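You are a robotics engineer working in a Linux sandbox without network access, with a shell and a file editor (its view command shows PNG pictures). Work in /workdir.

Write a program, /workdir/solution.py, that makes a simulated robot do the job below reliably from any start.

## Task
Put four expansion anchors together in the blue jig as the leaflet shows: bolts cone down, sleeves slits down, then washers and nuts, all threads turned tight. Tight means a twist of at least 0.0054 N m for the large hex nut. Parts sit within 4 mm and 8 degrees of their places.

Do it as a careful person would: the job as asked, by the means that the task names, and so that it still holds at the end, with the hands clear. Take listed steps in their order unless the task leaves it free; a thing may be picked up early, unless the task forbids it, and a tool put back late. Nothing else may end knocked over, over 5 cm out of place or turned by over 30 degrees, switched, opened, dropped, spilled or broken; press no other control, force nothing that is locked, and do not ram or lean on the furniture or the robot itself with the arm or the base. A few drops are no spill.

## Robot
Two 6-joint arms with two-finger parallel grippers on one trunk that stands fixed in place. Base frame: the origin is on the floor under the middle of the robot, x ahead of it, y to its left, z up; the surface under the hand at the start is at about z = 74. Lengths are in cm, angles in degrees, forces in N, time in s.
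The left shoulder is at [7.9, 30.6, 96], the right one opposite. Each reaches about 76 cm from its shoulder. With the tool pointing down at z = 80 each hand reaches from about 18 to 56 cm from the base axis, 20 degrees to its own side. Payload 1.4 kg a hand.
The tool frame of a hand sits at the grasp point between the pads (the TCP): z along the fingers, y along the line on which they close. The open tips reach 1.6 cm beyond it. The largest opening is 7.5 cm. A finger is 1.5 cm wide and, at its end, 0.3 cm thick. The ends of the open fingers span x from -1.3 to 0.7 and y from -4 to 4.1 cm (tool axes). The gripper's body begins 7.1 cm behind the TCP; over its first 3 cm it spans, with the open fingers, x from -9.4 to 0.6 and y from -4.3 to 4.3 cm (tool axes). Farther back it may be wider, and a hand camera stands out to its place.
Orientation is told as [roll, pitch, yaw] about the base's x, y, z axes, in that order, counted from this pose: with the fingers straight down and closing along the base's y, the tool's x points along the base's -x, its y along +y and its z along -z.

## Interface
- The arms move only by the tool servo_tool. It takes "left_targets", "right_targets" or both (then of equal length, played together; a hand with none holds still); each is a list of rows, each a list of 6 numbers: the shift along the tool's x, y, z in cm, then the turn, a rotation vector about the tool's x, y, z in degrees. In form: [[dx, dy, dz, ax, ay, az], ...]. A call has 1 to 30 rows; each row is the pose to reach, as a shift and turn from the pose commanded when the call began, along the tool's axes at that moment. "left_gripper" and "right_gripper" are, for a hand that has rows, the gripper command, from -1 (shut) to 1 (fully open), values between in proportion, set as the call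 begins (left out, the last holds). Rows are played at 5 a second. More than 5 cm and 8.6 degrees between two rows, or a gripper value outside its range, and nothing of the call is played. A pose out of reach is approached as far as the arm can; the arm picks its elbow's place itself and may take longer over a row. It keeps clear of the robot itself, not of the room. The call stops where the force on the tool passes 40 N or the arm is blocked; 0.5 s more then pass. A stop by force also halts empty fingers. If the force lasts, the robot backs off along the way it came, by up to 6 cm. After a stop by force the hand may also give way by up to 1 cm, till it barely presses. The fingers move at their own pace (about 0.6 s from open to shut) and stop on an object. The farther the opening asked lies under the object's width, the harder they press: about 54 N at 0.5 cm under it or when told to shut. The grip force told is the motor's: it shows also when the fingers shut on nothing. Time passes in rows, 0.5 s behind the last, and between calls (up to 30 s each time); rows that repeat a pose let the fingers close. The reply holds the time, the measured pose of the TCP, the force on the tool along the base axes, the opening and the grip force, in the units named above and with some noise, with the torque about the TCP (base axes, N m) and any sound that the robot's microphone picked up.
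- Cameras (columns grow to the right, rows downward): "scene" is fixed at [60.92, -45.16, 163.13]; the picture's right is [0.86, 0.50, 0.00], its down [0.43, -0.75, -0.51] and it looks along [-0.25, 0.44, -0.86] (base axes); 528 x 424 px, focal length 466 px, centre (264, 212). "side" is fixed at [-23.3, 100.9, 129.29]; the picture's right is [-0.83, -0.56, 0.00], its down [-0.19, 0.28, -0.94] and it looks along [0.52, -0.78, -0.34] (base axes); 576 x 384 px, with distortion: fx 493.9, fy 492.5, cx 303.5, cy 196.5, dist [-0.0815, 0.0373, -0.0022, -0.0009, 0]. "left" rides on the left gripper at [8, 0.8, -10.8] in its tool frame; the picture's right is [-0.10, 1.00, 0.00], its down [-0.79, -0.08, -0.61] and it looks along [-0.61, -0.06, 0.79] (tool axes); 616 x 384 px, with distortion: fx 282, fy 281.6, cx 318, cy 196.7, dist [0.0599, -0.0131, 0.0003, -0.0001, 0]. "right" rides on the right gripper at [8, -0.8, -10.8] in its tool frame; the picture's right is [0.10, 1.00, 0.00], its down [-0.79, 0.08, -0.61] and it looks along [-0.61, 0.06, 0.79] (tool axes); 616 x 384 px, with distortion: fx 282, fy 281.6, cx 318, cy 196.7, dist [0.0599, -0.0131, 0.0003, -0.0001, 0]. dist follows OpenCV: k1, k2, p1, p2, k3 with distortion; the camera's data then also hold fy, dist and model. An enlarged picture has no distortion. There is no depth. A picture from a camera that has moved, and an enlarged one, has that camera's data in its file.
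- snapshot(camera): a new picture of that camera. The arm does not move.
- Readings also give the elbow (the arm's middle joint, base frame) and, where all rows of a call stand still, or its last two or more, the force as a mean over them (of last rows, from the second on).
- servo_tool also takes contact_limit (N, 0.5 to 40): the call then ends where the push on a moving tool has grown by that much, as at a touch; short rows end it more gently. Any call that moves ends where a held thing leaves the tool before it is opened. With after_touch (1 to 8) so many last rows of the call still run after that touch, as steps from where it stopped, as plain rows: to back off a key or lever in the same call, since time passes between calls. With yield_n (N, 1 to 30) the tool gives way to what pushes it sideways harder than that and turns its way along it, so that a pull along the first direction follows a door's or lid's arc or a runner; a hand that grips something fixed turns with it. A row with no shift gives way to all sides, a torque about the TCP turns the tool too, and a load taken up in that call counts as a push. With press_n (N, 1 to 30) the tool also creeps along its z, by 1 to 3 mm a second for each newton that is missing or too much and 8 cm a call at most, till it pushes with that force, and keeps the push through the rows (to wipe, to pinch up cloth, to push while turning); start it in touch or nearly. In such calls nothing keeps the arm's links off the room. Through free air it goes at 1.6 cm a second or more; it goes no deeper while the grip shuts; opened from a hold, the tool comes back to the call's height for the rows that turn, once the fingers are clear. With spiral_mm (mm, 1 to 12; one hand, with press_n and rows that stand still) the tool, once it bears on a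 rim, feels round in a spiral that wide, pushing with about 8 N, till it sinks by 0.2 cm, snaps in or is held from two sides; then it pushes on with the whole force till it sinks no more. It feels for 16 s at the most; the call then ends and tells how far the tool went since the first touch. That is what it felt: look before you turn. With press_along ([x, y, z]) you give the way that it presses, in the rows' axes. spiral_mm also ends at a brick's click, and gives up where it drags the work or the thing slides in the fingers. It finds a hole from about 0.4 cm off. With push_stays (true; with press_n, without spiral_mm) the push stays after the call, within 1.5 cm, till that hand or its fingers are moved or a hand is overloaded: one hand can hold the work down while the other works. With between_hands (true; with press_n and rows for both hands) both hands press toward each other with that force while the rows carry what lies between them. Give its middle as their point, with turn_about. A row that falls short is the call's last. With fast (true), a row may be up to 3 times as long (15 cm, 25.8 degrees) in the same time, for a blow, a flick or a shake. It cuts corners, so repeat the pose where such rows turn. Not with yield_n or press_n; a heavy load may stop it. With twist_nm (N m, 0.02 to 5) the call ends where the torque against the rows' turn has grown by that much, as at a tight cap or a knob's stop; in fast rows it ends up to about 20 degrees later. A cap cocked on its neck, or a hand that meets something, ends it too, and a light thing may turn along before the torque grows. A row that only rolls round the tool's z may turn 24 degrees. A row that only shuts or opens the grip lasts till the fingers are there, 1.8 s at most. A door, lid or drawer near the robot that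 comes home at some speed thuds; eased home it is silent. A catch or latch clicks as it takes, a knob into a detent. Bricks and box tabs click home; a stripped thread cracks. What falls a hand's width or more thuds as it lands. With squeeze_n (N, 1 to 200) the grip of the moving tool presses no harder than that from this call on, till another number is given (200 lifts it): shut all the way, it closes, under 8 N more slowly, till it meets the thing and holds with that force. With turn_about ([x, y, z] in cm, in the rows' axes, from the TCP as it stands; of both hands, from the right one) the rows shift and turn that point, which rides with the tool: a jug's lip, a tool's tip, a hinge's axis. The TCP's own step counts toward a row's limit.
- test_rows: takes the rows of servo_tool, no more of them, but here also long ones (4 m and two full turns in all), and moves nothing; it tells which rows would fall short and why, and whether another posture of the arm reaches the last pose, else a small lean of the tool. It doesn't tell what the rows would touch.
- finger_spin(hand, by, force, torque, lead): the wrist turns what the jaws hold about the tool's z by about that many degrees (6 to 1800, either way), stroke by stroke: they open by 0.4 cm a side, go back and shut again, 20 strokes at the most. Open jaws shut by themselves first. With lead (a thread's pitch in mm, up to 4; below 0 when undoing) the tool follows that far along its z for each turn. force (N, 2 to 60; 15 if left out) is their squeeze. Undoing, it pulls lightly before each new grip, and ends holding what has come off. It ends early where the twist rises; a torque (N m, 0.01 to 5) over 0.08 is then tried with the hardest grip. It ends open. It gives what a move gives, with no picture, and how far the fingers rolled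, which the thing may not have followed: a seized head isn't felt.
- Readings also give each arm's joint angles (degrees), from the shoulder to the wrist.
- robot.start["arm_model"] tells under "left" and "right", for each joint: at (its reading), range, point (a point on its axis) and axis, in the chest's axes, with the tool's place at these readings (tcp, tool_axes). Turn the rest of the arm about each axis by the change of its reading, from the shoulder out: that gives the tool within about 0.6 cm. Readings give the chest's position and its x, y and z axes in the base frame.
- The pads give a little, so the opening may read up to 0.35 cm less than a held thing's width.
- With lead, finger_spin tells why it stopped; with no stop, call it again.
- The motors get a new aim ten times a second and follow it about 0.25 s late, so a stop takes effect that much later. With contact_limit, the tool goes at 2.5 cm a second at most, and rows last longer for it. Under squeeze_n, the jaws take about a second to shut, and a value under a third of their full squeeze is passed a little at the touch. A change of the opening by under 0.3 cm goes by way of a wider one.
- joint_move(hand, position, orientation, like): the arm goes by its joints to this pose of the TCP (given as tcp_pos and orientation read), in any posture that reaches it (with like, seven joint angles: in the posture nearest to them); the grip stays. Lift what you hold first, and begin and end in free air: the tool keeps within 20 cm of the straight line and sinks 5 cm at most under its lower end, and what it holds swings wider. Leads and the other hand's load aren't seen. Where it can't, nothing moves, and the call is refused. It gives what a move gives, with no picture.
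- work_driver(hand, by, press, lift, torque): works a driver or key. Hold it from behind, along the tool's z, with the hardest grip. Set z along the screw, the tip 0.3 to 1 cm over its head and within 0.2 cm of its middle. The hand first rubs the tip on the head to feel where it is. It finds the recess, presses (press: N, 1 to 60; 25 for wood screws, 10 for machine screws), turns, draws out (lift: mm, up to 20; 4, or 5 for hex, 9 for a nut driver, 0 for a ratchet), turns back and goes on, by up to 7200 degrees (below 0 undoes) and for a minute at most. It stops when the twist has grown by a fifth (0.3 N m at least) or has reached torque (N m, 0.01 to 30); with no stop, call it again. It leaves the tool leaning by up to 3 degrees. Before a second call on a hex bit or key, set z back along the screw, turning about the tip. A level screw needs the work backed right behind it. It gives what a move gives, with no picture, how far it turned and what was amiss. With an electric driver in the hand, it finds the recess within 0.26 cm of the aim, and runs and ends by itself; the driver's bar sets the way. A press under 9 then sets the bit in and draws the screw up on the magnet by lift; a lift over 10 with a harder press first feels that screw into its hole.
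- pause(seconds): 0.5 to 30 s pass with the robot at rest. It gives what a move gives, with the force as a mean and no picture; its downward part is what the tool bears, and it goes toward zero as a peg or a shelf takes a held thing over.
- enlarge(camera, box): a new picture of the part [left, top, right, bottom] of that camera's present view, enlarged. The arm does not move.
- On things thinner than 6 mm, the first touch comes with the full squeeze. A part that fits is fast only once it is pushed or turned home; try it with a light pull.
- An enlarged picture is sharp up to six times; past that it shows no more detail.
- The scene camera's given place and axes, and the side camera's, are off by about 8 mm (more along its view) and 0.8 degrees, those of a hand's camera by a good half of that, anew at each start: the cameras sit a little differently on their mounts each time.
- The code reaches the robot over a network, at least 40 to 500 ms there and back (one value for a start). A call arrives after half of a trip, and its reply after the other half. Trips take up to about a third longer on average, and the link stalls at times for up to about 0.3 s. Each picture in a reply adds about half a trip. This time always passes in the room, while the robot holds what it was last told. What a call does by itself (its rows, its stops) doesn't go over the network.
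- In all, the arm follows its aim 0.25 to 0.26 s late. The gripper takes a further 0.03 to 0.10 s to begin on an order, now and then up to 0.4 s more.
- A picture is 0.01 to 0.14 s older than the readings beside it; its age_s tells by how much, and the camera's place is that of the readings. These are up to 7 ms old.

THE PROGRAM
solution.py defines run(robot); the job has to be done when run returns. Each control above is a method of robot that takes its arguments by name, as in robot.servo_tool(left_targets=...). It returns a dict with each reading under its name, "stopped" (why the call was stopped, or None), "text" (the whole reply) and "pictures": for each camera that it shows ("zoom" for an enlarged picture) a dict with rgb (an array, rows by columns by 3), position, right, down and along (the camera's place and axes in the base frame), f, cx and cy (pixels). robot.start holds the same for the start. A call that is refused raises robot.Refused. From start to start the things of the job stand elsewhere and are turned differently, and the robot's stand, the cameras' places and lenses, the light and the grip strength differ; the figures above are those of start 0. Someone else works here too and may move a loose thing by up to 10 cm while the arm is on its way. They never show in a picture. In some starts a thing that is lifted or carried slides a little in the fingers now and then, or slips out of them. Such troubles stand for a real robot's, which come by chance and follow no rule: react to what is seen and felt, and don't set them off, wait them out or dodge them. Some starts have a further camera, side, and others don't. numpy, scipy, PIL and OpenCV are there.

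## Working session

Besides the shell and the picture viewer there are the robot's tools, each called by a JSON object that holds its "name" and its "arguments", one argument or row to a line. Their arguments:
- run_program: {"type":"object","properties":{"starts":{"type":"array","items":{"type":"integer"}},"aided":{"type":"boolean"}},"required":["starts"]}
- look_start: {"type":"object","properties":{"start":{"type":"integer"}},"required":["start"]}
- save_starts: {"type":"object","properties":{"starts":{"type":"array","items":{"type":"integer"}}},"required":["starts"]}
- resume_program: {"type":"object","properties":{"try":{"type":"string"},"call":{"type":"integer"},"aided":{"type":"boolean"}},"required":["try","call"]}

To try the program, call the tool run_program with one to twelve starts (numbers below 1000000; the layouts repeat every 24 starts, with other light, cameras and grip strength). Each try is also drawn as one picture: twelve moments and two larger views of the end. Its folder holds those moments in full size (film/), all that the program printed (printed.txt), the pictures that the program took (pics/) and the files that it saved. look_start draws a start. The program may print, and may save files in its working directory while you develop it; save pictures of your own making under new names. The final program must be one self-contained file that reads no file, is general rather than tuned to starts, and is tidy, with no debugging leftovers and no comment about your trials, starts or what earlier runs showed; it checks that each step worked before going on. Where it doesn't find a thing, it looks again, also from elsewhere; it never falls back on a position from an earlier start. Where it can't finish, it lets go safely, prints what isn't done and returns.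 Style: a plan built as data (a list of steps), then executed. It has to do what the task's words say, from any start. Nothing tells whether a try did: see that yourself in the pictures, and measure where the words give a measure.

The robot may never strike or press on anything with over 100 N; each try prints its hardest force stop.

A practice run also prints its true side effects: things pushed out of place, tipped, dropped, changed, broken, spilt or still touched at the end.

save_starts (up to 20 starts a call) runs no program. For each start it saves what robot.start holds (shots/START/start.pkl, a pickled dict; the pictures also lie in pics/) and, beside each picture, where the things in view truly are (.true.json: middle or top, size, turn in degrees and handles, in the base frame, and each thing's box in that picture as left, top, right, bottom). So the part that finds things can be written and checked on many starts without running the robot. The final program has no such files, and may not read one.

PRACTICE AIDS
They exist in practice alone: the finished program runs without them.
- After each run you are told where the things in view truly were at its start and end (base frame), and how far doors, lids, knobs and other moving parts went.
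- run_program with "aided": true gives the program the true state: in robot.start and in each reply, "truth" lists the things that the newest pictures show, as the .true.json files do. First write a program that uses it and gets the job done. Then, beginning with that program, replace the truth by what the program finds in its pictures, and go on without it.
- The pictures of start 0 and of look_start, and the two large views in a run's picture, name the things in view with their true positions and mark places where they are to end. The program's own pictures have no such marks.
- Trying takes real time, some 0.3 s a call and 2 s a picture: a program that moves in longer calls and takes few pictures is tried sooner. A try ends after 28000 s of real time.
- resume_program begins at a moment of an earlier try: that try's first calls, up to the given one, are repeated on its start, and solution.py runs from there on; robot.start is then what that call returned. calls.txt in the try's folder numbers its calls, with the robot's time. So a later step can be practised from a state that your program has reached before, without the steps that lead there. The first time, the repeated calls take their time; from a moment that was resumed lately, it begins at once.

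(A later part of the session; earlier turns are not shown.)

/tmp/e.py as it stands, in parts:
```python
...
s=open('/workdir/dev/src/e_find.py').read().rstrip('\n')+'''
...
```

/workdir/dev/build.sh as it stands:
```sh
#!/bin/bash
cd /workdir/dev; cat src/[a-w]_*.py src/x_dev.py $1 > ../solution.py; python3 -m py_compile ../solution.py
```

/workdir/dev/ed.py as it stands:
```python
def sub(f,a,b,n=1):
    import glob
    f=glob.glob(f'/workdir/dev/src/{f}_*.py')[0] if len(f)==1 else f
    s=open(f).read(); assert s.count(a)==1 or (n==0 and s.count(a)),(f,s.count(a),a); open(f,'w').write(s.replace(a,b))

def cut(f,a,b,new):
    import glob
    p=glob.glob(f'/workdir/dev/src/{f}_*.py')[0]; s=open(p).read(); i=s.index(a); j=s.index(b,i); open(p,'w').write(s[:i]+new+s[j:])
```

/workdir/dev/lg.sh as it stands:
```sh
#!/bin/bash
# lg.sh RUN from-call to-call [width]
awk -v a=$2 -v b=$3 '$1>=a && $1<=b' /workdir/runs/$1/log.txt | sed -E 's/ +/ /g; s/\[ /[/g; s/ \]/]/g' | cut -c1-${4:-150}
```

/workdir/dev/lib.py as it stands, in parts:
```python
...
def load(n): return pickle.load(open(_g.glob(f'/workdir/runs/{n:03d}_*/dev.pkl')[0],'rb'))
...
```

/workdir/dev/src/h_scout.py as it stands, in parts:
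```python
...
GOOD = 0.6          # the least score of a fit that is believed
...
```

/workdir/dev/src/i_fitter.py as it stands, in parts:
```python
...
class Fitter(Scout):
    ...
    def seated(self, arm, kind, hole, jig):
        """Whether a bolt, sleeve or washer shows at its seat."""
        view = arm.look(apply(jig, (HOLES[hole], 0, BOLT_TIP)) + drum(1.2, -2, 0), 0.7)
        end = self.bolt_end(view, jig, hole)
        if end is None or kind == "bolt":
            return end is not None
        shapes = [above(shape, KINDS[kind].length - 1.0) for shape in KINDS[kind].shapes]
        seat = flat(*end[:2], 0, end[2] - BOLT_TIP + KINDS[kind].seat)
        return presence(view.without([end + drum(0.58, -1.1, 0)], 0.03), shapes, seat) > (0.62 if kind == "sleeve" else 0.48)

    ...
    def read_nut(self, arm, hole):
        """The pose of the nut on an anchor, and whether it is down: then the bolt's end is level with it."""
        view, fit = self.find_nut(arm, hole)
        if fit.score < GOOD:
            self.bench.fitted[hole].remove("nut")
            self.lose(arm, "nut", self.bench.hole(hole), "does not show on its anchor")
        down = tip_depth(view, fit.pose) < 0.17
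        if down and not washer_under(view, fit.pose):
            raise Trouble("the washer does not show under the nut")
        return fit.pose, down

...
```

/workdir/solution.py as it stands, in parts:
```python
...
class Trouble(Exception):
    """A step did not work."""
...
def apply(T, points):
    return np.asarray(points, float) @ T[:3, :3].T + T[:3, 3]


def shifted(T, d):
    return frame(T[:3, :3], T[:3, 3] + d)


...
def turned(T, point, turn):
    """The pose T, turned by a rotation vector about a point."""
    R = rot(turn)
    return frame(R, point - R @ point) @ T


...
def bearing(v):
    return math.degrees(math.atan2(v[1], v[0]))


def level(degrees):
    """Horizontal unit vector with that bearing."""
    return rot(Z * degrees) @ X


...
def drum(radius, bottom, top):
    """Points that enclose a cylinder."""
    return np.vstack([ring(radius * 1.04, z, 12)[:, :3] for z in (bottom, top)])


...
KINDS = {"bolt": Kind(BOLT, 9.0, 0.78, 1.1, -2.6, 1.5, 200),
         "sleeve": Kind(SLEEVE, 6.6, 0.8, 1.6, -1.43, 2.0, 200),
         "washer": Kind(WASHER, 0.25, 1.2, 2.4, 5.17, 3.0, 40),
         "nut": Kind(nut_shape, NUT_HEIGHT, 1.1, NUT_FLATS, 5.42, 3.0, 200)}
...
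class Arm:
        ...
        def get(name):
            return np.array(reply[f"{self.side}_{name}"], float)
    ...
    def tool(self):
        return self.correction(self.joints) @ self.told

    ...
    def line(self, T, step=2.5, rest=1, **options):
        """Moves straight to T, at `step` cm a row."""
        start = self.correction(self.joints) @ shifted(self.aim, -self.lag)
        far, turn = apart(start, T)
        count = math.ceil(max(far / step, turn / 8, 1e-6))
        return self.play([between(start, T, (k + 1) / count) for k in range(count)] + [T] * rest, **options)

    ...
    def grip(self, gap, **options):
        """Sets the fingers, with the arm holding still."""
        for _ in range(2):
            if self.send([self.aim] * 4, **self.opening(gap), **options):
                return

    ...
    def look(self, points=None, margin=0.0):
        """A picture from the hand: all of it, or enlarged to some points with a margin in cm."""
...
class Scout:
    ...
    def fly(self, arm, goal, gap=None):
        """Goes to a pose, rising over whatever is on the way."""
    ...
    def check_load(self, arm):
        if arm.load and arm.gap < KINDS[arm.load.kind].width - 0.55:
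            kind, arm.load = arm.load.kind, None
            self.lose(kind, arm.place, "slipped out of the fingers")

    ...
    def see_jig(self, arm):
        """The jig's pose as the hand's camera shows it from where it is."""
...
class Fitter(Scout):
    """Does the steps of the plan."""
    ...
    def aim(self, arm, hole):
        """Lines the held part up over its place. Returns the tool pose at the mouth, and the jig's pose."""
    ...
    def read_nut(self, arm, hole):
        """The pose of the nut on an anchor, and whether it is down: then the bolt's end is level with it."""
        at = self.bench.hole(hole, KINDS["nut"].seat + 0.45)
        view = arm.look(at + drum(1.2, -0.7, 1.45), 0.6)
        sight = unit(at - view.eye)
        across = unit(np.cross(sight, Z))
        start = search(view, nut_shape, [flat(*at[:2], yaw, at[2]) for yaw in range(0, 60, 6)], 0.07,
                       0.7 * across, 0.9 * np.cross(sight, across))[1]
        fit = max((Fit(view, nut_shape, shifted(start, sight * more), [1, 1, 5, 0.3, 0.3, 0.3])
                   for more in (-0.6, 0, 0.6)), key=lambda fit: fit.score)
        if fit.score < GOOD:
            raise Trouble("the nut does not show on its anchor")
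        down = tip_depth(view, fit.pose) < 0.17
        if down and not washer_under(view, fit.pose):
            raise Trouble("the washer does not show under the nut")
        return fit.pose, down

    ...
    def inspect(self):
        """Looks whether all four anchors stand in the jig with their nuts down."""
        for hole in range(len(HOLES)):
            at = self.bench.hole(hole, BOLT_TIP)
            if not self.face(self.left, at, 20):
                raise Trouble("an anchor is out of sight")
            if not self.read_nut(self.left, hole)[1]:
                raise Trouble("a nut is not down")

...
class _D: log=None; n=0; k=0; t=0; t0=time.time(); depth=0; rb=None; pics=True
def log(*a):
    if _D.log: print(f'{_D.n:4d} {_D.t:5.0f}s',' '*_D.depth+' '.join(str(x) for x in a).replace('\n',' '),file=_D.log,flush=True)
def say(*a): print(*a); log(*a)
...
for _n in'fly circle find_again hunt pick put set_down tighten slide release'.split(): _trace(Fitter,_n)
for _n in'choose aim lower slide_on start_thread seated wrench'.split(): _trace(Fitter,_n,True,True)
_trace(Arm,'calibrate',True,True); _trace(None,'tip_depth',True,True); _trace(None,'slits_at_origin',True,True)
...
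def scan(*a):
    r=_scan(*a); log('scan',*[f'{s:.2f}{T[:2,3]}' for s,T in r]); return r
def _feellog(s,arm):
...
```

```bash
cd /workdir; python3 - <<'E'
exec(open('dev/ed.py').read())
sub('i','''shapes, seat) > (0.62 if kind == "sleeve" else 0.48)''','''shapes, seat) > GOOD''')
E
grep -h "read_nut\|tip_depth" runs/022_start27/log.txt | sed -E 's/ +/ /g; s/\[ /[/g' | awk '/tip_depth/{print p1; print p2; print p3; print} {p1=p2;p2=p3;p3=$0}' | cut -c1-90 | grep -v "^ 4[0-9][0-9] " | head -60;  grep -h "bolt_end<seated" runs/022_start2[78]/log.txt runs/023*/log.txt| sed -E 's/ +/ /g; s/\[ /[/g' | cut -c1-100 | head -30
```

```text
 392 802s fit#142 read_nut<tighten 0.87 n138 at [30.69 -11.97 83.71] yaw 30 tilt 0.2 s0.42
 392 802s fit#143 read_nut<tighten 0.86 n138 at [30.69 -11.96 83.69] yaw 30 tilt 0.3 s0.42
 392 802s fit#144 read_nut<tighten 0.88 n138 at [30.68 -11.94 83.65] yaw 30 tilt 0.4 s0.42
 392 802s tip_depth -> 0.26
 505 1136s fit#165 read_nut<tighten 0.93 n138 at [30.61 -5.46 82.96] yaw 43 tilt 0.5 s0.29
 505 1136s fit#166 read_nut<tighten 0.93 n138 at [30.6 -5.46 82.93] yaw 43 tilt 0.5 s0.29
 505 1136s fit#167 read_nut<tighten 0.93 n138 at [30.59 -5.45 82.91] yaw 43 tilt 0.5 s0.29
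 505 1136s tip_depth -> 0.10
 535 1198s fit#175 read_nut<tighten 0.90 n138 at [30.85 1.22 83.74] yaw 15 tilt 0.2 s0.52
 535 1198s fit#176 read_nut<tighten 0.90 n138 at [30.88 1.21 83.7 ] yaw 15 tilt 0.3 s0.52
 535 1198s fit#177 read_nut<tighten 0.80 n138 at [30.96 1.22 83.5 ] yaw 15 tilt 0.2 s0.52
 535 1198s tip_depth -> 0.24
 562 1306s fit#178 read_nut<tighten 0.87 n138 at [30.81 1.21 82.96] yaw 11 tilt 0.1 s0.47
 562 1306s fit#179 read_nut<tighten 0.88 n138 at [30.82 1.22 82.94] yaw 11 tilt 0.1 s0.47
 562 1306s fit#180 read_nut<tighten 0.90 n138 at [30.84 1.23 82.91] yaw 11 tilt 0.0 s0.47
 562 1306s tip_depth -> 0.08
 572 1327s fit#181 read_nut<tighten 0.81 n138 at [30.72 1.13 82.95] yaw 3 tilt 0.2 s0.49
 572 1327s fit#182 read_nut<tighten 0.86 n138 at [30.74 1.14 82.92] yaw 3 tilt 0.1 s0.49
 572 1327s fit#183 read_nut<tighten 0.87 n138 at [30.75 1.14 82.89] yaw 3 tilt 0.1 s0.49
 572 1327s tip_depth -> 0.08
 599 1379s fit#190 read_nut<tighten 0.89 n132 at [31.03 7.81 83.73] yaw 14 tilt 0.1 s0.50
 599 1379s fit#191 read_nut<tighten 0.89 n132 at [31.04 7.82 83.7 ] yaw 14 tilt 0.0 s0.50
 599 1379s fit#192 read_nut<tighten 0.87 n132 at [31.07 7.82 83.66] yaw 14 tilt 0.1 s0.50
 599 1379s tip_depth -> 0.26
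 626 1488s fit#193 read_nut<tighten 0.91 n138 at [30.97 7.87 82.98] yaw 18 tilt 0.1 s0.47
 626 1488s fit#194 read_nut<tighten 0.90 n138 at [30.98 7.88 82.95] yaw 18 tilt 0.0 s0.47
 626 1488s fit#195 read_nut<tighten 0.89 n138 at [30.99 7.89 82.93] yaw 18 tilt 0.1 s0.47
 626 1488s tip_depth -> 0.08
 636 1510s fit#196 read_nut<tighten 0.91 n138 at [30.95 7.82 82.95] yaw 17 tilt 0.2 s0.46
 636 1510s fit#197 read_nut<tighten 0.91 n138 at [30.97 7.83 82.93] yaw 17 tilt 0.1 s0.46
 636 1510s fit#198 read_nut<tighten 0.93 n138 at [30.98 7.84 82.9 ] yaw 17 tilt 0.0 s0.46
 636 1510s tip_depth -> 0.08
 658 1561s fit#201 read_nut<inspect 0.94 n138 at [38.94 7.49 82.96] yaw 43 tilt 0.3 s0.53
 658 1561s fit#202 read_nut<inspect 0.94 n138 at [38.96 7.48 82.93] yaw 43 tilt 0.4 s0.53
 658 1561s fit#203 read_nut<inspect 0.92 n138 at [38.96 7.47 82.9 ] yaw 43 tilt 0.6 s0.53
 658 1561s tip_depth -> 0.08
 661 1565s fit#204 read_nut<inspect 0.91 n138 at [38.6 14.08 82.96] yaw 47 tilt 0.1 s0.53
 661 1565s fit#205 read_nut<inspect 0.90 n138 at [38.6 14.07 82.93] yaw 47 tilt 0.2 s0.53
 661 1565s fit#206 read_nut<inspect 0.89 n138 at [38.61 14.06 82.9 ] yaw 47 tilt 0.2 s0.53
 661 1565s tip_depth -> 0.10
 664 1569s fit#207 read_nut<inspect 0.84 n138 at [38.22 20.85 83. ] yaw 7 tilt 0.2 s0.50
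 664 1569s fit#208 read_nut<inspect 0.84 n138 at [38.23 20.85 82.96] yaw 7 tilt 0.2 s0.50
 664 1569s fit#209 read_nut<inspect 0.84 n138 at [38.25 20.84 82.93] yaw 7 tilt 0.2 s0.50
 664 1569s tip_depth -> 0.10
 667 1573s fit#210 read_nut<inspect 0.80 n138 at [37.88 27.7 83.02] yaw 21 tilt 0.2 s0.49
 667 1573s fit#211 read_nut<inspect 0.83 n138 at [37.89 27.7 82.99] yaw 21 tilt 0.2 s0.49
 667 1573s fit#212 read_nut<inspect 0.84 n138 at [37.91 27.69 82.95] yaw 21 tilt 0.2 s0.49
 667 1573s tip_depth -> 0.08
 113 282s fit#51 bolt_end<seated 1.00 n30 at [30.64 -11.84 74.66] yaw 90 tilt 0.0 s0.41
 134 323s fit#58 bolt_end<seated 1.00 n30 at [30.68 -5.31 74.54] yaw 90 tilt 0.1 s0.38
 155 364s fit#65 bolt_end<seated 0.97 n30 at [30.97 1.3 74.44] yaw 90 tilt 0.2 s0.36
 176 403s fit#72 bolt_end<seated 0.93 n30 at [31.12 8.11 74.39] yaw 90 tilt 0.3 s0.31
 200 449s fit#78 bolt_end<seated 1.00 n34 at [30.78 -11.79 74.61] yaw 91 tilt 0.5 s0.76
 223 489s fit#85 bolt_end<seated 1.00 n34 at [30.64 -5.07 74.62] yaw 91 tilt 0.4 s0.71
 246 529s fit#92 bolt_end<seated 1.00 n34 at [30.68 1.43 74.67] yaw 91 tilt 0.3 s0.63
 275 582s fit#102 bolt_end<seated 0.97 n34 at [30.39 7.95 74.89] yaw 92 tilt 0.3 s0.58
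 297 622s fit#110 bolt_end<seated 0.88 n32 at [30.69 -11.83 74.59] yaw 91 tilt 0.1 s0.34
 319 660s fit#118 bolt_end<seated 0.84 n32 at [30.61 -5.34 74.79] yaw 91 tilt 0.0 s0.30
 341 701s fit#126 bolt_end<seated 0.97 n32 at [30.69 1.08 74.66] yaw 91 tilt 0.4 s0.45
 363 742s fit#134 bolt_end<seated 0.94 n32 at [30.46 7.84 74.72] yaw 91 tilt 0.4 s0.51
 146 298s fit#64 bolt_end<seated 1.00 n30 at [26.07 -12.04 74.72] yaw 91 tilt 0.1 s0.47
 167 333s fit#71 bolt_end<seated 1.00 n30 at [25.88 -5.49 74.71] yaw 91 tilt 0.1 s0.42
 188 368s fit#78 bolt_end<seated 0.97 n30 at [25.78 1.22 74.73] yaw 92 tilt 0.1 s0.39
 209 402s fit#85 bolt_end<seated 1.00 n30 at [25.86 7.83 74.73] yaw 92 tilt 0.2 s0.38
 233 442s fit#91 bolt_end<seated 0.88 n34 at [25.83 -11.73 74.75] yaw 92 tilt 0.8 s0.45
 256 480s fit#98 bolt_end<seated 0.91 n34 at [25.44 -5.19 74.69] yaw 92 tilt 0.1 s0.49
 279 519s fit#105 bolt_end<seated 0.85 n34 at [25.33 1.42 74.69] yaw 92 tilt 0.1 s0.51
 302 556s fit#112 bolt_end<seated 1.00 n34 at [25.31 8.01 74.75] yaw 92 tilt 0.0 s0.61
 324 589s fit#120 bolt_end<seated 0.97 n32 at [25.99 -11.98 74.58] yaw 91 tilt 0.3 s0.33
 346 622s fit#128 bolt_end<seated 0.97 n32 at [25.81 -5.41 74.58] yaw 91 tilt 0.3 s0.46
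 395 686s fit#148 bolt_end<seated 0.94 n32 at [25.76 1.22 74.63] yaw 91 tilt 0.2 s0.55
 417 720s fit#156 bolt_end<seated 1.00 n32 at [25.33 7.86 74.63] yaw 92 tilt 0.5 s0.45
 144 343s fit#58 bolt_end<seated 1.00 n30 at [26.93 -5.53 74.73] yaw 91 tilt 0.6 s0.67
 218 467s fit#82 bolt_end<seated 1.00 n34 at [27.07 -5.3 74.62] yaw 91 tilt 0.5 s0.73
 262 542s fit#97 bolt_end<seated 0.91 n32 at [27.14 -5.84 74.68] yaw 91 tilt 0.7 s0.42
 143 305s fit#58 bolt_end<seated 1.00 n30 at [30.11 -4.92 74.62] yaw 91 tilt 0.8 s0.59
 261 473s fit#108 bolt_end<seated 0.94 n34 at [30.51 -4.84 74.6 ] yaw 91 tilt 0.3 s0.74
 309 543s fit#125 bolt_end<seated 0.97 n32 at [30.3 -4.91 74.84] yaw 91 tilt 0.7 s0.45
```

```bash
cd /workdir; python3 - <<'E'
exec(open('dev/ed.py').read())
sub('i','''            self.bench.fitted[hole].remove("nut")
''','''            del self.bench.fitted[hole][len(KINDS) - 1:]
''')
sub('i','0.7 * across, 0.9 * np.cross(sight, across)','1.0 * across, 1.2 * np.cross(sight, across)')
sub('i','view = arm.look(at + drum(1.2, -0.7, 1.45), 0.6)','view = arm.look(at + drum(1.2, -0.7, 1.45), 0.8)')
sub('i','''                raise Trouble("an anchor is out of sight")
''','''                raise Trouble("an anchor is out of sight")
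            self.see_jig(self.left)
''')
sub('x','''for _n in'choose aim lower slide_on start_thread seated wrench'.split()''','''for _n in'choose aim lower slide_on start_thread seated wrench shows'.split()''')
sub('x','''f'{s:.2f}{T[:2,3]}' for s,T in r''','''f'{s:.2f}{T[:3,3]}' for s,T in r''')
E
cat > dev/exp10.py <<'E'
ATTEMPTS=8
PLAN=[("survey",),("fetch_jig",),("fit","bolt",1),("fit","sleeve",1),("fit","washer",1),("fit","nut",1)]
_rng=None; _dropped={}
_put0=Fitter.put; _hunt0=Fitter.hunt
def _put(s,arm,hole):
    global _rng
    _rng=_rng or np.random.default_rng(int(abs(s.robot.start['left_tcp_pos'][0])*1000))
    k=arm.load.kind; n=_dropped[k]=_dropped.get(k,0)+1
    off=lambda r:r*level(_rng.uniform(0,360))
    if n==1:
        if k=='bolt': arm.line(shifted(turned(arm.tool,arm.place,Z*15),off(1.0)),1)
        if k=='washer': arm.line(shifted(arm.tool,X*.9*_rng.choice([-1,1])-Z*1.2),1)
        if k in('sleeve','nut'):
            s.fly(arm,shifted(arm.tool,Z*4+(-9*X+6*Y if k=='sleeve' else 0))); arm.line(turned(arm.tool,arm.place,arm.tool[:3,1]*(25 if k=='sleeve' else -30)),1)
    elif n==2:
        pose,_=s.aim(arm,hole); arm.line(shifted(pose,Z*1.0+{'bolt':.1*X,'sleeve':.15*X,'washer':1.6*Y,'nut':1.8*Y}[k]),1)
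    else: return _put0(s,arm,hole)
    say('DROP',k,'at',apply(arm.tool,arm.load.middle)); arm.grip(KINDS[k].width+1); arm.line(shifted(arm.tool,Z*2)); arm.grip(0); s.check_load(arm)
def _hunt(s,kind,*a):
    before=list(s.bench.loose); _hunt0(s,kind,*a)
    for p in s.bench.loose:
        if p not in before and _dropped: say('FOUND',p.kind,p.middle,'tilt',round(math.degrees(math.acos(min(1,p.pose[2,2])))),'yaw',round(bearing(p.pose[:3,2])))
    if _dropped: log('TRUTH',[(t['centre'],t['tilt'],t['yaw']) for t in _D.rb.truth or [] if kind in t['name']])
Fitter.put=_put; Fitter.hunt=_hunt
E
bash dev/build.sh exp10.py; python3 -m pyflakes solution.py 2>/dev/null | head
```

```text
(no output)
```

{"name": "run_program", "arguments": {
  "starts": [7,8],
  "aided": true
}}

```text
start 7: the program ran to its end; ended at 660 s after 301 calls; force stops 0; side effects: m12 bolt on the floor; m12 sleeve is still touched; picture: runs/024_start7/film.png
truly, at the start (base frame, cm): blue anchor jig middle [35.3, 28.1, 75.7], turned 173.0 degrees; large cone bolt middle [39.0, 46.1, 76.0], turned 0.0 degrees; long slit sleeve middle [52.9, -5.4, 77.7], turned -92.0 degrees; large washer middle [46.9, -5.2, 75.4], turned -92.0 degrees; large cone bolt middle [43.5, 46.1, 76.0], turned -180.0 degrees; long slit sleeve middle [52.8, -10.0, 77.7], turned -72.0 degrees; large washer middle [46.8, -9.8, 75.4], turned -92.0 degrees; large cone bolt middle [47.8, 46.1, 76.0], turned 0.0 degrees; long slit sleeve middle [52.7, -14.6, 77.7], turned -52.0 degrees; large washer middle [46.7, -14.4, 75.4], turned -92.0 degrees; large cone bolt middle [52.2, 46.2, 76.0], turned 0.0 degrees; long slit sleeve middle [52.5, -19.2, 77.7], turned -32.0 degrees; large washer middle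 [46.5, -19.0, 75.4], turned -92.0 degrees; large hex nut middle [32.9, -19.6, 74.5], turned 113.0 degrees; large hex nut middle [31.3, -12.9, 74.5], turned -66.0 degrees; large hex nut middle [52.1, 15.9, 74.5], turned -102.0 degrees
truly, at the end (base frame, cm): blue anchor jig middle [25.5, -2.2, 75.7], turned 91.0 degrees; large cone bolt middle [38.5, 46.7, 76.5], turned 15.0 degrees; long slit sleeve middle [52.9, -5.4, 77.7], turned -92.0 degrees; large washer middle [46.9, -5.2, 75.4], turned -92.0 degrees; large cone bolt middle [29.8, -1.2, 0.7], turned 135.0 degrees; long slit sleeve middle [52.8, -10.0, 77.7], turned -72.0 degrees; large washer middle [46.8, -9.8, 75.4], turned -92.0 degrees; large cone bolt middle [26.1, -6.0, 79.4], turned -125.0 degrees; long slit sleeve middle [27.9, -8.0, 85.9], turned 69.0 degrees; large washer middle [46.7, -14.4, 75.4], turned -92.0 degrees; large cone bolt middle [52.0, 46.2, 76.0], turned 0.0 degrees; long slit sleeve middle [43.8, -13.3, 78.1], turned -60.0 degrees; large washer middle [46.5, -19.0, 75.4], turned -92.0 degrees; large hex nut middle [52.1, 15.9, 74.5], turned -102.0 degrees; large hex nut middle [32.6, -1.1, 74.5], turned -55.0 degrees; blue sleeve tray middle [46.7, -12.1, 74.9], turned -92.0 degrees
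DROP bolt at [37.98 47.33 78.46]
fit bolt 1: the bolt slipped out of the fingers
FOUND bolt [37.99 47.03 76.32] tilt 92 yaw -75
DROP bolt at [25.19 -5.42 82.96]
fit bolt 1: the bolt slipped out of the fingers
DROP sleeve at [ 41.39 -14.42  83.72]
fit sleeve 1: the sleeve slipped out of the fingers
FOUND sleeve [ 43.94 -13.46  75.53] tilt 72 yaw 18
DROP sleeve at [25.17 -5.56 88.26]
fit sleeve 1: the sleeve slipped out of the fingers
fit sleeve 1: there is no free spot for the sleeve
fit sleeve 1: there is no free spot for the sleeve
fit sleeve 1: there is no free spot for the sleeve
fit sleeve 1: there is no free spot for the sleeve
fit sleeve 1: there is no free spot for the sleeve
fit sleeve 1: there is no free spot for the sleeve
withdraw: there is no free spot for the sleeve
withdraw: there is no free spot for the sleeve
withdraw: there is no free spot for the sleeve
withdraw: there is no free spot for the sleeve
withdraw: there is no free spot for the sleeve
withdraw: there is no free spot for the sleeve
withdraw: there is no free spot for the sleeve
withdraw: there is no free spot for the sleeve
Not done: fit sleeve 1, fit washer 1, fit nut 1
calls 301 sim 660 real 1190 cpu 188

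start 8: the program ran to its end; ended at 1034 s after 462 calls; force stops 0; side effects: m12 bolt on the floor; picture: runs/024_start8/film.png
truly, at the start (base frame, cm): blue anchor jig middle [42.7, 29.9, 75.7], turned 170.0 degrees; large cone bolt middle [44.1, 49.0, 76.0], turned 0.0 degrees; long slit sleeve middle [56.3, 0.3, 77.7], turned -85.0 degrees; large washer middle [50.4, -0.3, 75.4], turned -85.0 degrees; large cone bolt middle [48.7, 49.0, 76.0], turned -180.0 degrees; long slit sleeve middle [56.8, -4.3, 77.7], turned -65.0 degrees; large washer middle [50.8, -4.8, 75.4], turned -85.0 degrees; large cone bolt middle [52.9, 49.0, 76.0], turned 0.0 degrees; long slit sleeve middle [57.2, -8.9, 77.7], turned -45.0 degrees; large washer middle [51.2, -9.4, 75.4], turned -85.0 degrees; large cone bolt middle [57.3, 49.0, 76.0], turned 0.0 degrees; long slit sleeve middle [57.6, -13.4, 77.7], turned -25.0 degrees; large washer middle [51.6, -14.0, 75.4], turned -85.0 degrees; large hex nut middle [44.8, 11.7, 74.5], turned 1.0 degrees; large hex nut middle [59.2, 8.5, 74.5], turned 92.0 degrees; large hex nut middle [36.5, -9.2, 74.5], turned -131.0 degrees
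truly, at the end (base frame, cm): blue anchor jig middle [30.5, -2.3, 75.7], turned 91.0 degrees; large cone bolt middle [43.9, 49.0, 76.0], turned 0.0 degrees; long slit sleeve middle [56.3, 0.3, 77.7], turned -85.0 degrees; large washer middle [50.3, -0.3, 75.4], turned -85.0 degrees; large cone bolt middle [48.3, 49.0, 76.0], turned 0.0 degrees; long slit sleeve middle [56.7, -4.3, 77.7], turned -65.0 degrees; large washer middle [50.8, -4.8, 75.6], turned -86.0 degrees; large cone bolt middle [30.5, -5.7, 79.3], turned -124.0 degrees; long slit sleeve middle [30.5, -5.7, 79.3], turned 24.0 degrees; large washer middle [30.5, -5.6, 82.7], turned -60.0 degrees; large cone bolt middle [-25.2, -38.2, 0.7], turned 137.0 degrees; long slit sleeve middle [48.2, -5.4, 75.9], turned -37.0 degrees; large washer middle [31.1, -3.6, 77.5], turned 120.0 degrees; large hex nut middle [44.8, 11.7, 74.5], turned 1.0 degrees; large hex nut middle [59.2, 8.5, 74.5], turned 92.0 degrees; large hex nut middle [30.5, -5.7, 84.2], turned -119.0 degrees
fetch jig: the nut is no longer where it was
DROP bolt at [56.37 48.94 77.44]
fit bolt 1: the bolt slipped out of the fingers
FOUND bolt [57.18 48.6  76.13] tilt 91 yaw -86
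DROP bolt at [30.6  -5.7  82.52]
fit bolt 1: the bolt slipped out of the fingers
fit bolt 1: the bolt does not sit in its place
DROP sleeve at [46.75 -8.21 83.41]
fit sleeve 1: the sleeve slipped out of the fingers
FOUND sleeve [48.24 -5.76 75.42] tilt 75 yaw 18
DROP sleeve at [30.46 -5.76 88.17]
fit sleeve 1: the sleeve slipped out of the fingers
DROP washer at [ 50.03 -14.56  75.54]
fit washer 1: the washer slipped out of the fingers
FOUND washer [ 50.2  -14.89  74.79] tilt 28 yaw -176
DROP washer at [30.44 -4.35 85.06]
fit washer 1: the washer slipped out of the fingers
FOUND washer [30.86 -3.75 77.51] tilt 0 yaw 0
fit washer 1: the washer does not sit in its place
DROP nut at [36.54 -9.51 81.26]
fit nut 1: the nut slipped out of the fingers
FOUND nut [35.95 -9.81 74.4 ] tilt 0 yaw 0
DROP nut at [30.06 -4.   84.96]
fit nut 1: the nut slipped out of the fingers
FOUND nut [29.58 -1.53 77.88] tilt 0 yaw 0
All four anchors are together and tight.
calls 462 sim 1033 real 1822 cpu 221
```

```bash
cd /workdir; grep "=====" runs/024_start8/log.txt; bash dev/lg.sh 024_start8 150 262 170 | grep -v "line<descend\|spot\|best_fit" 
```

```text
   0     0s ===== step 0 ('survey',) real 0 cpu 1
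  54   135s ===== step 1 ('fetch_jig',) real 235 cpu 35
 113   285s ===== step 2 ('fit', 'bolt', 1) real 492 cpu 61
 264   651s ===== step 3 ('fit', 'sleeve', 1) real 1102 cpu 157
 309   730s ===== step 4 ('fit', 'washer', 1) real 1246 cpu 167
 386   873s ===== step 5 ('fit', 'nut', 1) real 1513 cpu 189
 461  1029s ===== step 99 ('withdraw',) real 1816 cpu 220
 152 378s grip 0.0 -> 1.01 at [56.72 48. 76.6] lag [-0.25 -0.14 -0.5]
 153 380s . line<pick 4 to [56.63 47.92 79.85] off [-0.72 -0.19 -1.29] 0.9deg F [1.2 0.3 -1.3] g1.01 
 153 380s fly left [30.61 -5.53 84.3]h59l-56 None
 155 386s fit#72 refit<see 0.92 n77 at [30.31 -2.73 77.28] yaw 91 tilt 0.0 s0.27
 156 386s fit#73 held_fit<feel 0.96 n49 at [30.55 -5.26 78.28] yaw -105 tilt 1.9 s0.22
 156 386s felt True shift [-0.27 0.05 -0.04] turn [-0.49 -0.59 -0.66] at [-4.54 -0.06 3.29]
 156 386s aim -> ([30.5 -5.81 82.88]h58l-57, [30.31 -2.73 77.28]h-89l0)
 157 389s . line<fit 2 to [30.6 -5.81 83.88] off [0.12 0.31 -0.25] 1.2deg F [-0.1 -0.6 -0.2] g1.01 
 157 389s PRINT DROP bolt at [30.6 -5.7 82.52]
 157 389s DROP bolt at [30.6 -5.7 82.52]
 158 391s [servo_tool] heard: thud, thud
 158 391s grip 2.1 -> 2.14 at [30.7 -5.55 83.71] lag [0. 0. 0.]
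 159 392s . line<fit 2 to [30.7 -5.55 85.71] off [-0.09 0.26 -0.37] 0.3deg F [-0.4 0.4 0.1] g2.14 
 160 394s grip 0.0 -> 0.01 at [30.6 -5.33 85.34] lag [0. 0. 0.]
 160 394s PRINT fit bolt 1: the bolt slipped out of the fingers
 161 396s . line<recover 3 to [30.6 -5.33 88.] off [-0.06 0.07 -0.27] 0.3deg F [1.1 0.3 0.] g0.01 
 161 396s fly left [29.82 -5.21 92.15]h-56l-0 0.40
 164 402s fit#74 refit<see 0.92 n169 at [30.17 -2.56 77.3] yaw 91 tilt 0.3 s0.45
 165 402s fit#75 bolt_end<seated 0.13 n30 at [30.54 -5.82 74.8] yaw 91 tilt 0.0 s0.08
 165 402s seated -> False
 165 402s shows -> False
 165 402s fly left [29.49 1.5 92.15]h-51l-0 0.40
 168 406s fit#76 refit<see 0.90 n263 at [30.32 -2.56 77.35] yaw 91 tilt 0.3 s0.54
 169 406s fit#77 bolt_end<seated 0.12 n32 at [30.31 0.69 74.8] yaw 91 tilt 0.0 s0.07
 169 406s seated -> False
 169 406s shows -> False
 169 406s hunt bolt [30.6 -5.33 85.34] (0, 70)
 169 406s fly left [28. 39. 98.]h20l-0
 170 413s fly right [29.1 -6.83 88.33]h45l-0 0.40
 172 418s scan
 172 418s scan
 172 418s fly right [31.49 -7.25 88.33]h115l-0 0.40
 174 425s scan
 174 425s scan
 174 425s fly right [27.74 -0.7 88.33]h53l-0 0.40
 176 432s scan
 176 432s scan
 176 432s fly right [41.8 -1.54 87.9]h38l8 0.40
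 178 437s scan
 178 437s scan
 178 437s fly right [26.95 -24.53 88.33]h15l-0 0.40
 180 443s scan
 180 443s scan
 180 443s fly right [42.91 -24.32 88.33]h9l-0 0.40
 182 449s scan
 182 449s scan
 182 449s fly right [53.27 -2.86 86.23]h30l24 0.40
 184 456s scan
 184 456s scan
 184 456s fly right [54.05 -24.66 87.2]h6l16 0.40
 186 462s scan
 186 462s scan
 186 462s fly right [28. -39. 98.]h-20l-0
 187 469s fly left [26.92 26.36 88.33]h-10l-0 0.40
 189 472s scan
 189 472s scan
 189 472s fly left [42.9 26.22 88.33]h-6l-0 0.40
 191 478s scan
 191 478s scan
 191 478s fly left [54.03 26.44 87.2]h-4l16 0.40
 193 483s scan
 193 483s scan
 193 483s fly left [27.44 49.57 88.33]h42l-0 0.40
 195 490s scan
 195 490s scan
 195 490s fly left [43.14 50. 88.33]h28l-0 0.40
 197 495s scan
 197 495s scan
 197 495s fly left [54.42 48.83 87.2]h21l16 0.40
 199 500s scan
 199 500s scan
 199 500s TRUTH [([44.0, 49.0, 76.0], 90, 0.0), ([48.4, 49.0, 76.0], 90, 0.0), ([52.8, 49.0, 76.0], 90, 0.0), ([-25.2, -38.2, 0.7], 92, 137.0)]
 199 500s pick bolt@[51.96 49.18 76.05] 1
 199 500s choose -> grasp(left [51.96 48.21 76.48]h90l40 gap 2.7 cost 0.4)
 199 500s fly left [51.96 48.21 82.4]h90l40 2.70
 201 508s choose -> grasp(left [52.63 47.93 76.53]h89l40 gap 2.7 cost 0.1)
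 208 519s grip 0.0 -> 1.04 at [52.68 48.09 76.36] lag [-0.13 -0.19 -0.4]
 209 521s . line<pick 4 to [52.64 48.01 79.45] off [-0.46 -0.09 -1.03] 0.8deg F [-0.8 1.1 -1.3] g1.04 
 209 521s put left 1
 209 521s fly left [30.64 -5.58 84.33]h45l-50 None
 211 528s fit#82 refit<see 0.94 n101 at [30.18 -2.69 77.25] yaw 91 tilt 0.2 s0.31
 212 528s fit#83 held_fit<feel 0.98 n41 at [30.75 -5.56 78.27] yaw -105 tilt 1.1 s0.31
 212 528s felt True shift [-0.27 -0.02 0.09] turn [0.01 -0.21 0.04] at [-4.2 -0.02 3.86]
 212 528s aim -> ([30.44 -5.76 82.96]h45l-51, [30.18 -2.69 77.25]h-89l0)
 216 535s . line<lower 5 to [30.44 -5.76 81.96] off [-0.19 -0.04 -0.16] 1.4deg F [-0.5 -0.1 -1.] g1.04 
 216 535s lower -> 1.16
 217 537s . line<lower 5 to [30.44 -5.76 80.36] off [-0.19 -0.02 -0.1] 1.4deg F [-0.5 2. 0.8] g1.04 
 217 537s lower -> 2.70
 217 537s slide_on -> True
 217 537s release left
 218 538s grip 2.5 -> 2.53 at [30.27 -5.79 80.36] lag [-0.31 -0.35 0.18]
 219 541s . line<release 8 to [30.27 -5.79 87.69] off [-0.32 -0.24 -0.17] 0.3deg F [-1.2 -0.3 -1.] g2.53 
 220 541s fit#84 bolt_end<seated 0.50 n30 at [30.47 -5.57 74.67] yaw 91 tilt 0.2 s0.31
 220 541s seated -> False
 220 541s PRINT fit bolt 1: the bolt does not sit in its place
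 221 544s grip 3.5 -> 3.54 at [29.88 -5.98 87.57] lag [-0.31 -0.35 0.18]
 222 545s . line<recover 2 to [29.88 -5.98 88.] off [-0.17 -0.21 -0.11] 0.1deg F [0.6 0. 0.3] g3.54 
 222 545s fly left [29.05 -10.34 91.9]h-60l8 0.40
 225 550s fit#85 refit<see 0.87 n131 at [30.18 -2.61 77.28] yaw 91 tilt 0.3 s0.32
 226 550s fit#86 bolt_end<seated 0.12 n32 at [30.44 -12.33 74.8] yaw 91 tilt 0.0 s0.09
 226 550s seated -> False
 226 550s shows -> False
 226 550s fly left [29.68 -5.09 92.15]h-56l-0 0.40
 229 554s fit#87 refit<see 0.75 n187 at [30.31 -2.47 77.35] yaw 91 tilt 0.3 s0.43
 230 554s fit#88 bolt_end<seated 0.90 n30 at [30.31 -5.84 74.8] yaw 91 tilt 0.0 s0.40
 230 554s seated -> True
 230 554s shows -> True
 230 554s fly left [29.61 1.59 92.15]h-50l-0 0.40
 233 559s fit#89 refit<see 0.88 n234 at [30.36 -2.58 77.35] yaw 91 tilt 0.4 s0.53
 234 559s fit#90 bolt_end<seated 0.12 n32 at [30.43 0.68 74.8] yaw 91 tilt 0.0 s0.07
 234 559s seated -> False
 234 559s shows -> False
 234 559s hunt bolt [30.23 -5.99 77.4] (0, 70)
 234 559s fly left [28. 39. 98.]h20l-0
 235 566s fly right [28.73 -7.48 88.33]h45l-0 0.40
 237 570s scan
 237 570s scan
 237 570s fly right [31.12 -7.91 88.33]h115l-0 0.40
 239 577s scan
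 239 577s scan
 239 577s fly right [27.74 -0.7 88.33]h53l-0 0.40
 241 583s scan
 241 583s scan
 241 583s fly right [41.8 -1.54 87.9]h38l8 0.40
 243 589s scan
 243 589s scan
 243 589s fly right [26.95 -24.53 88.33]h15l-0 0.40
 245 595s scan
 245 595s scan
 245 595s fly right [42.91 -24.32 88.33]h9l-0 0.40
 247 601s scan
 247 601s scan
 247 601s fly right [53.27 -2.86 86.23]h30l24 0.40
 249 608s scan
 249 608s scan
 249 608s fly right [54.05 -24.66 87.2]h6l16 0.40
 251 614s scan
 251 614s scan
 251 614s fly right [28. -39. 98.]h-20l-0
 252 620s fly left [26.92 26.36 88.33]h-10l-0 0.40
 254 624s scan
 254 624s scan
 254 624s fly left [42.9 26.22 88.33]h-6l-0 0.40
 256 629s scan
 256 629s scan
 256 629s fly left [54.03 26.44 87.2]h-4l16 0.40
 258 634s scan
 258 634s scan
 258 634s fly left [27.44 49.57 88.33]h42l-0 0.40
 260 640s scan
 260 640s scan
 260 640s fly left [43.14 50. 88.33]h28l-0 0.40
 262 645s scan
 262 645s scan
 262 645s fly left [54.42 48.83 87.2]h21l16 0.40
```

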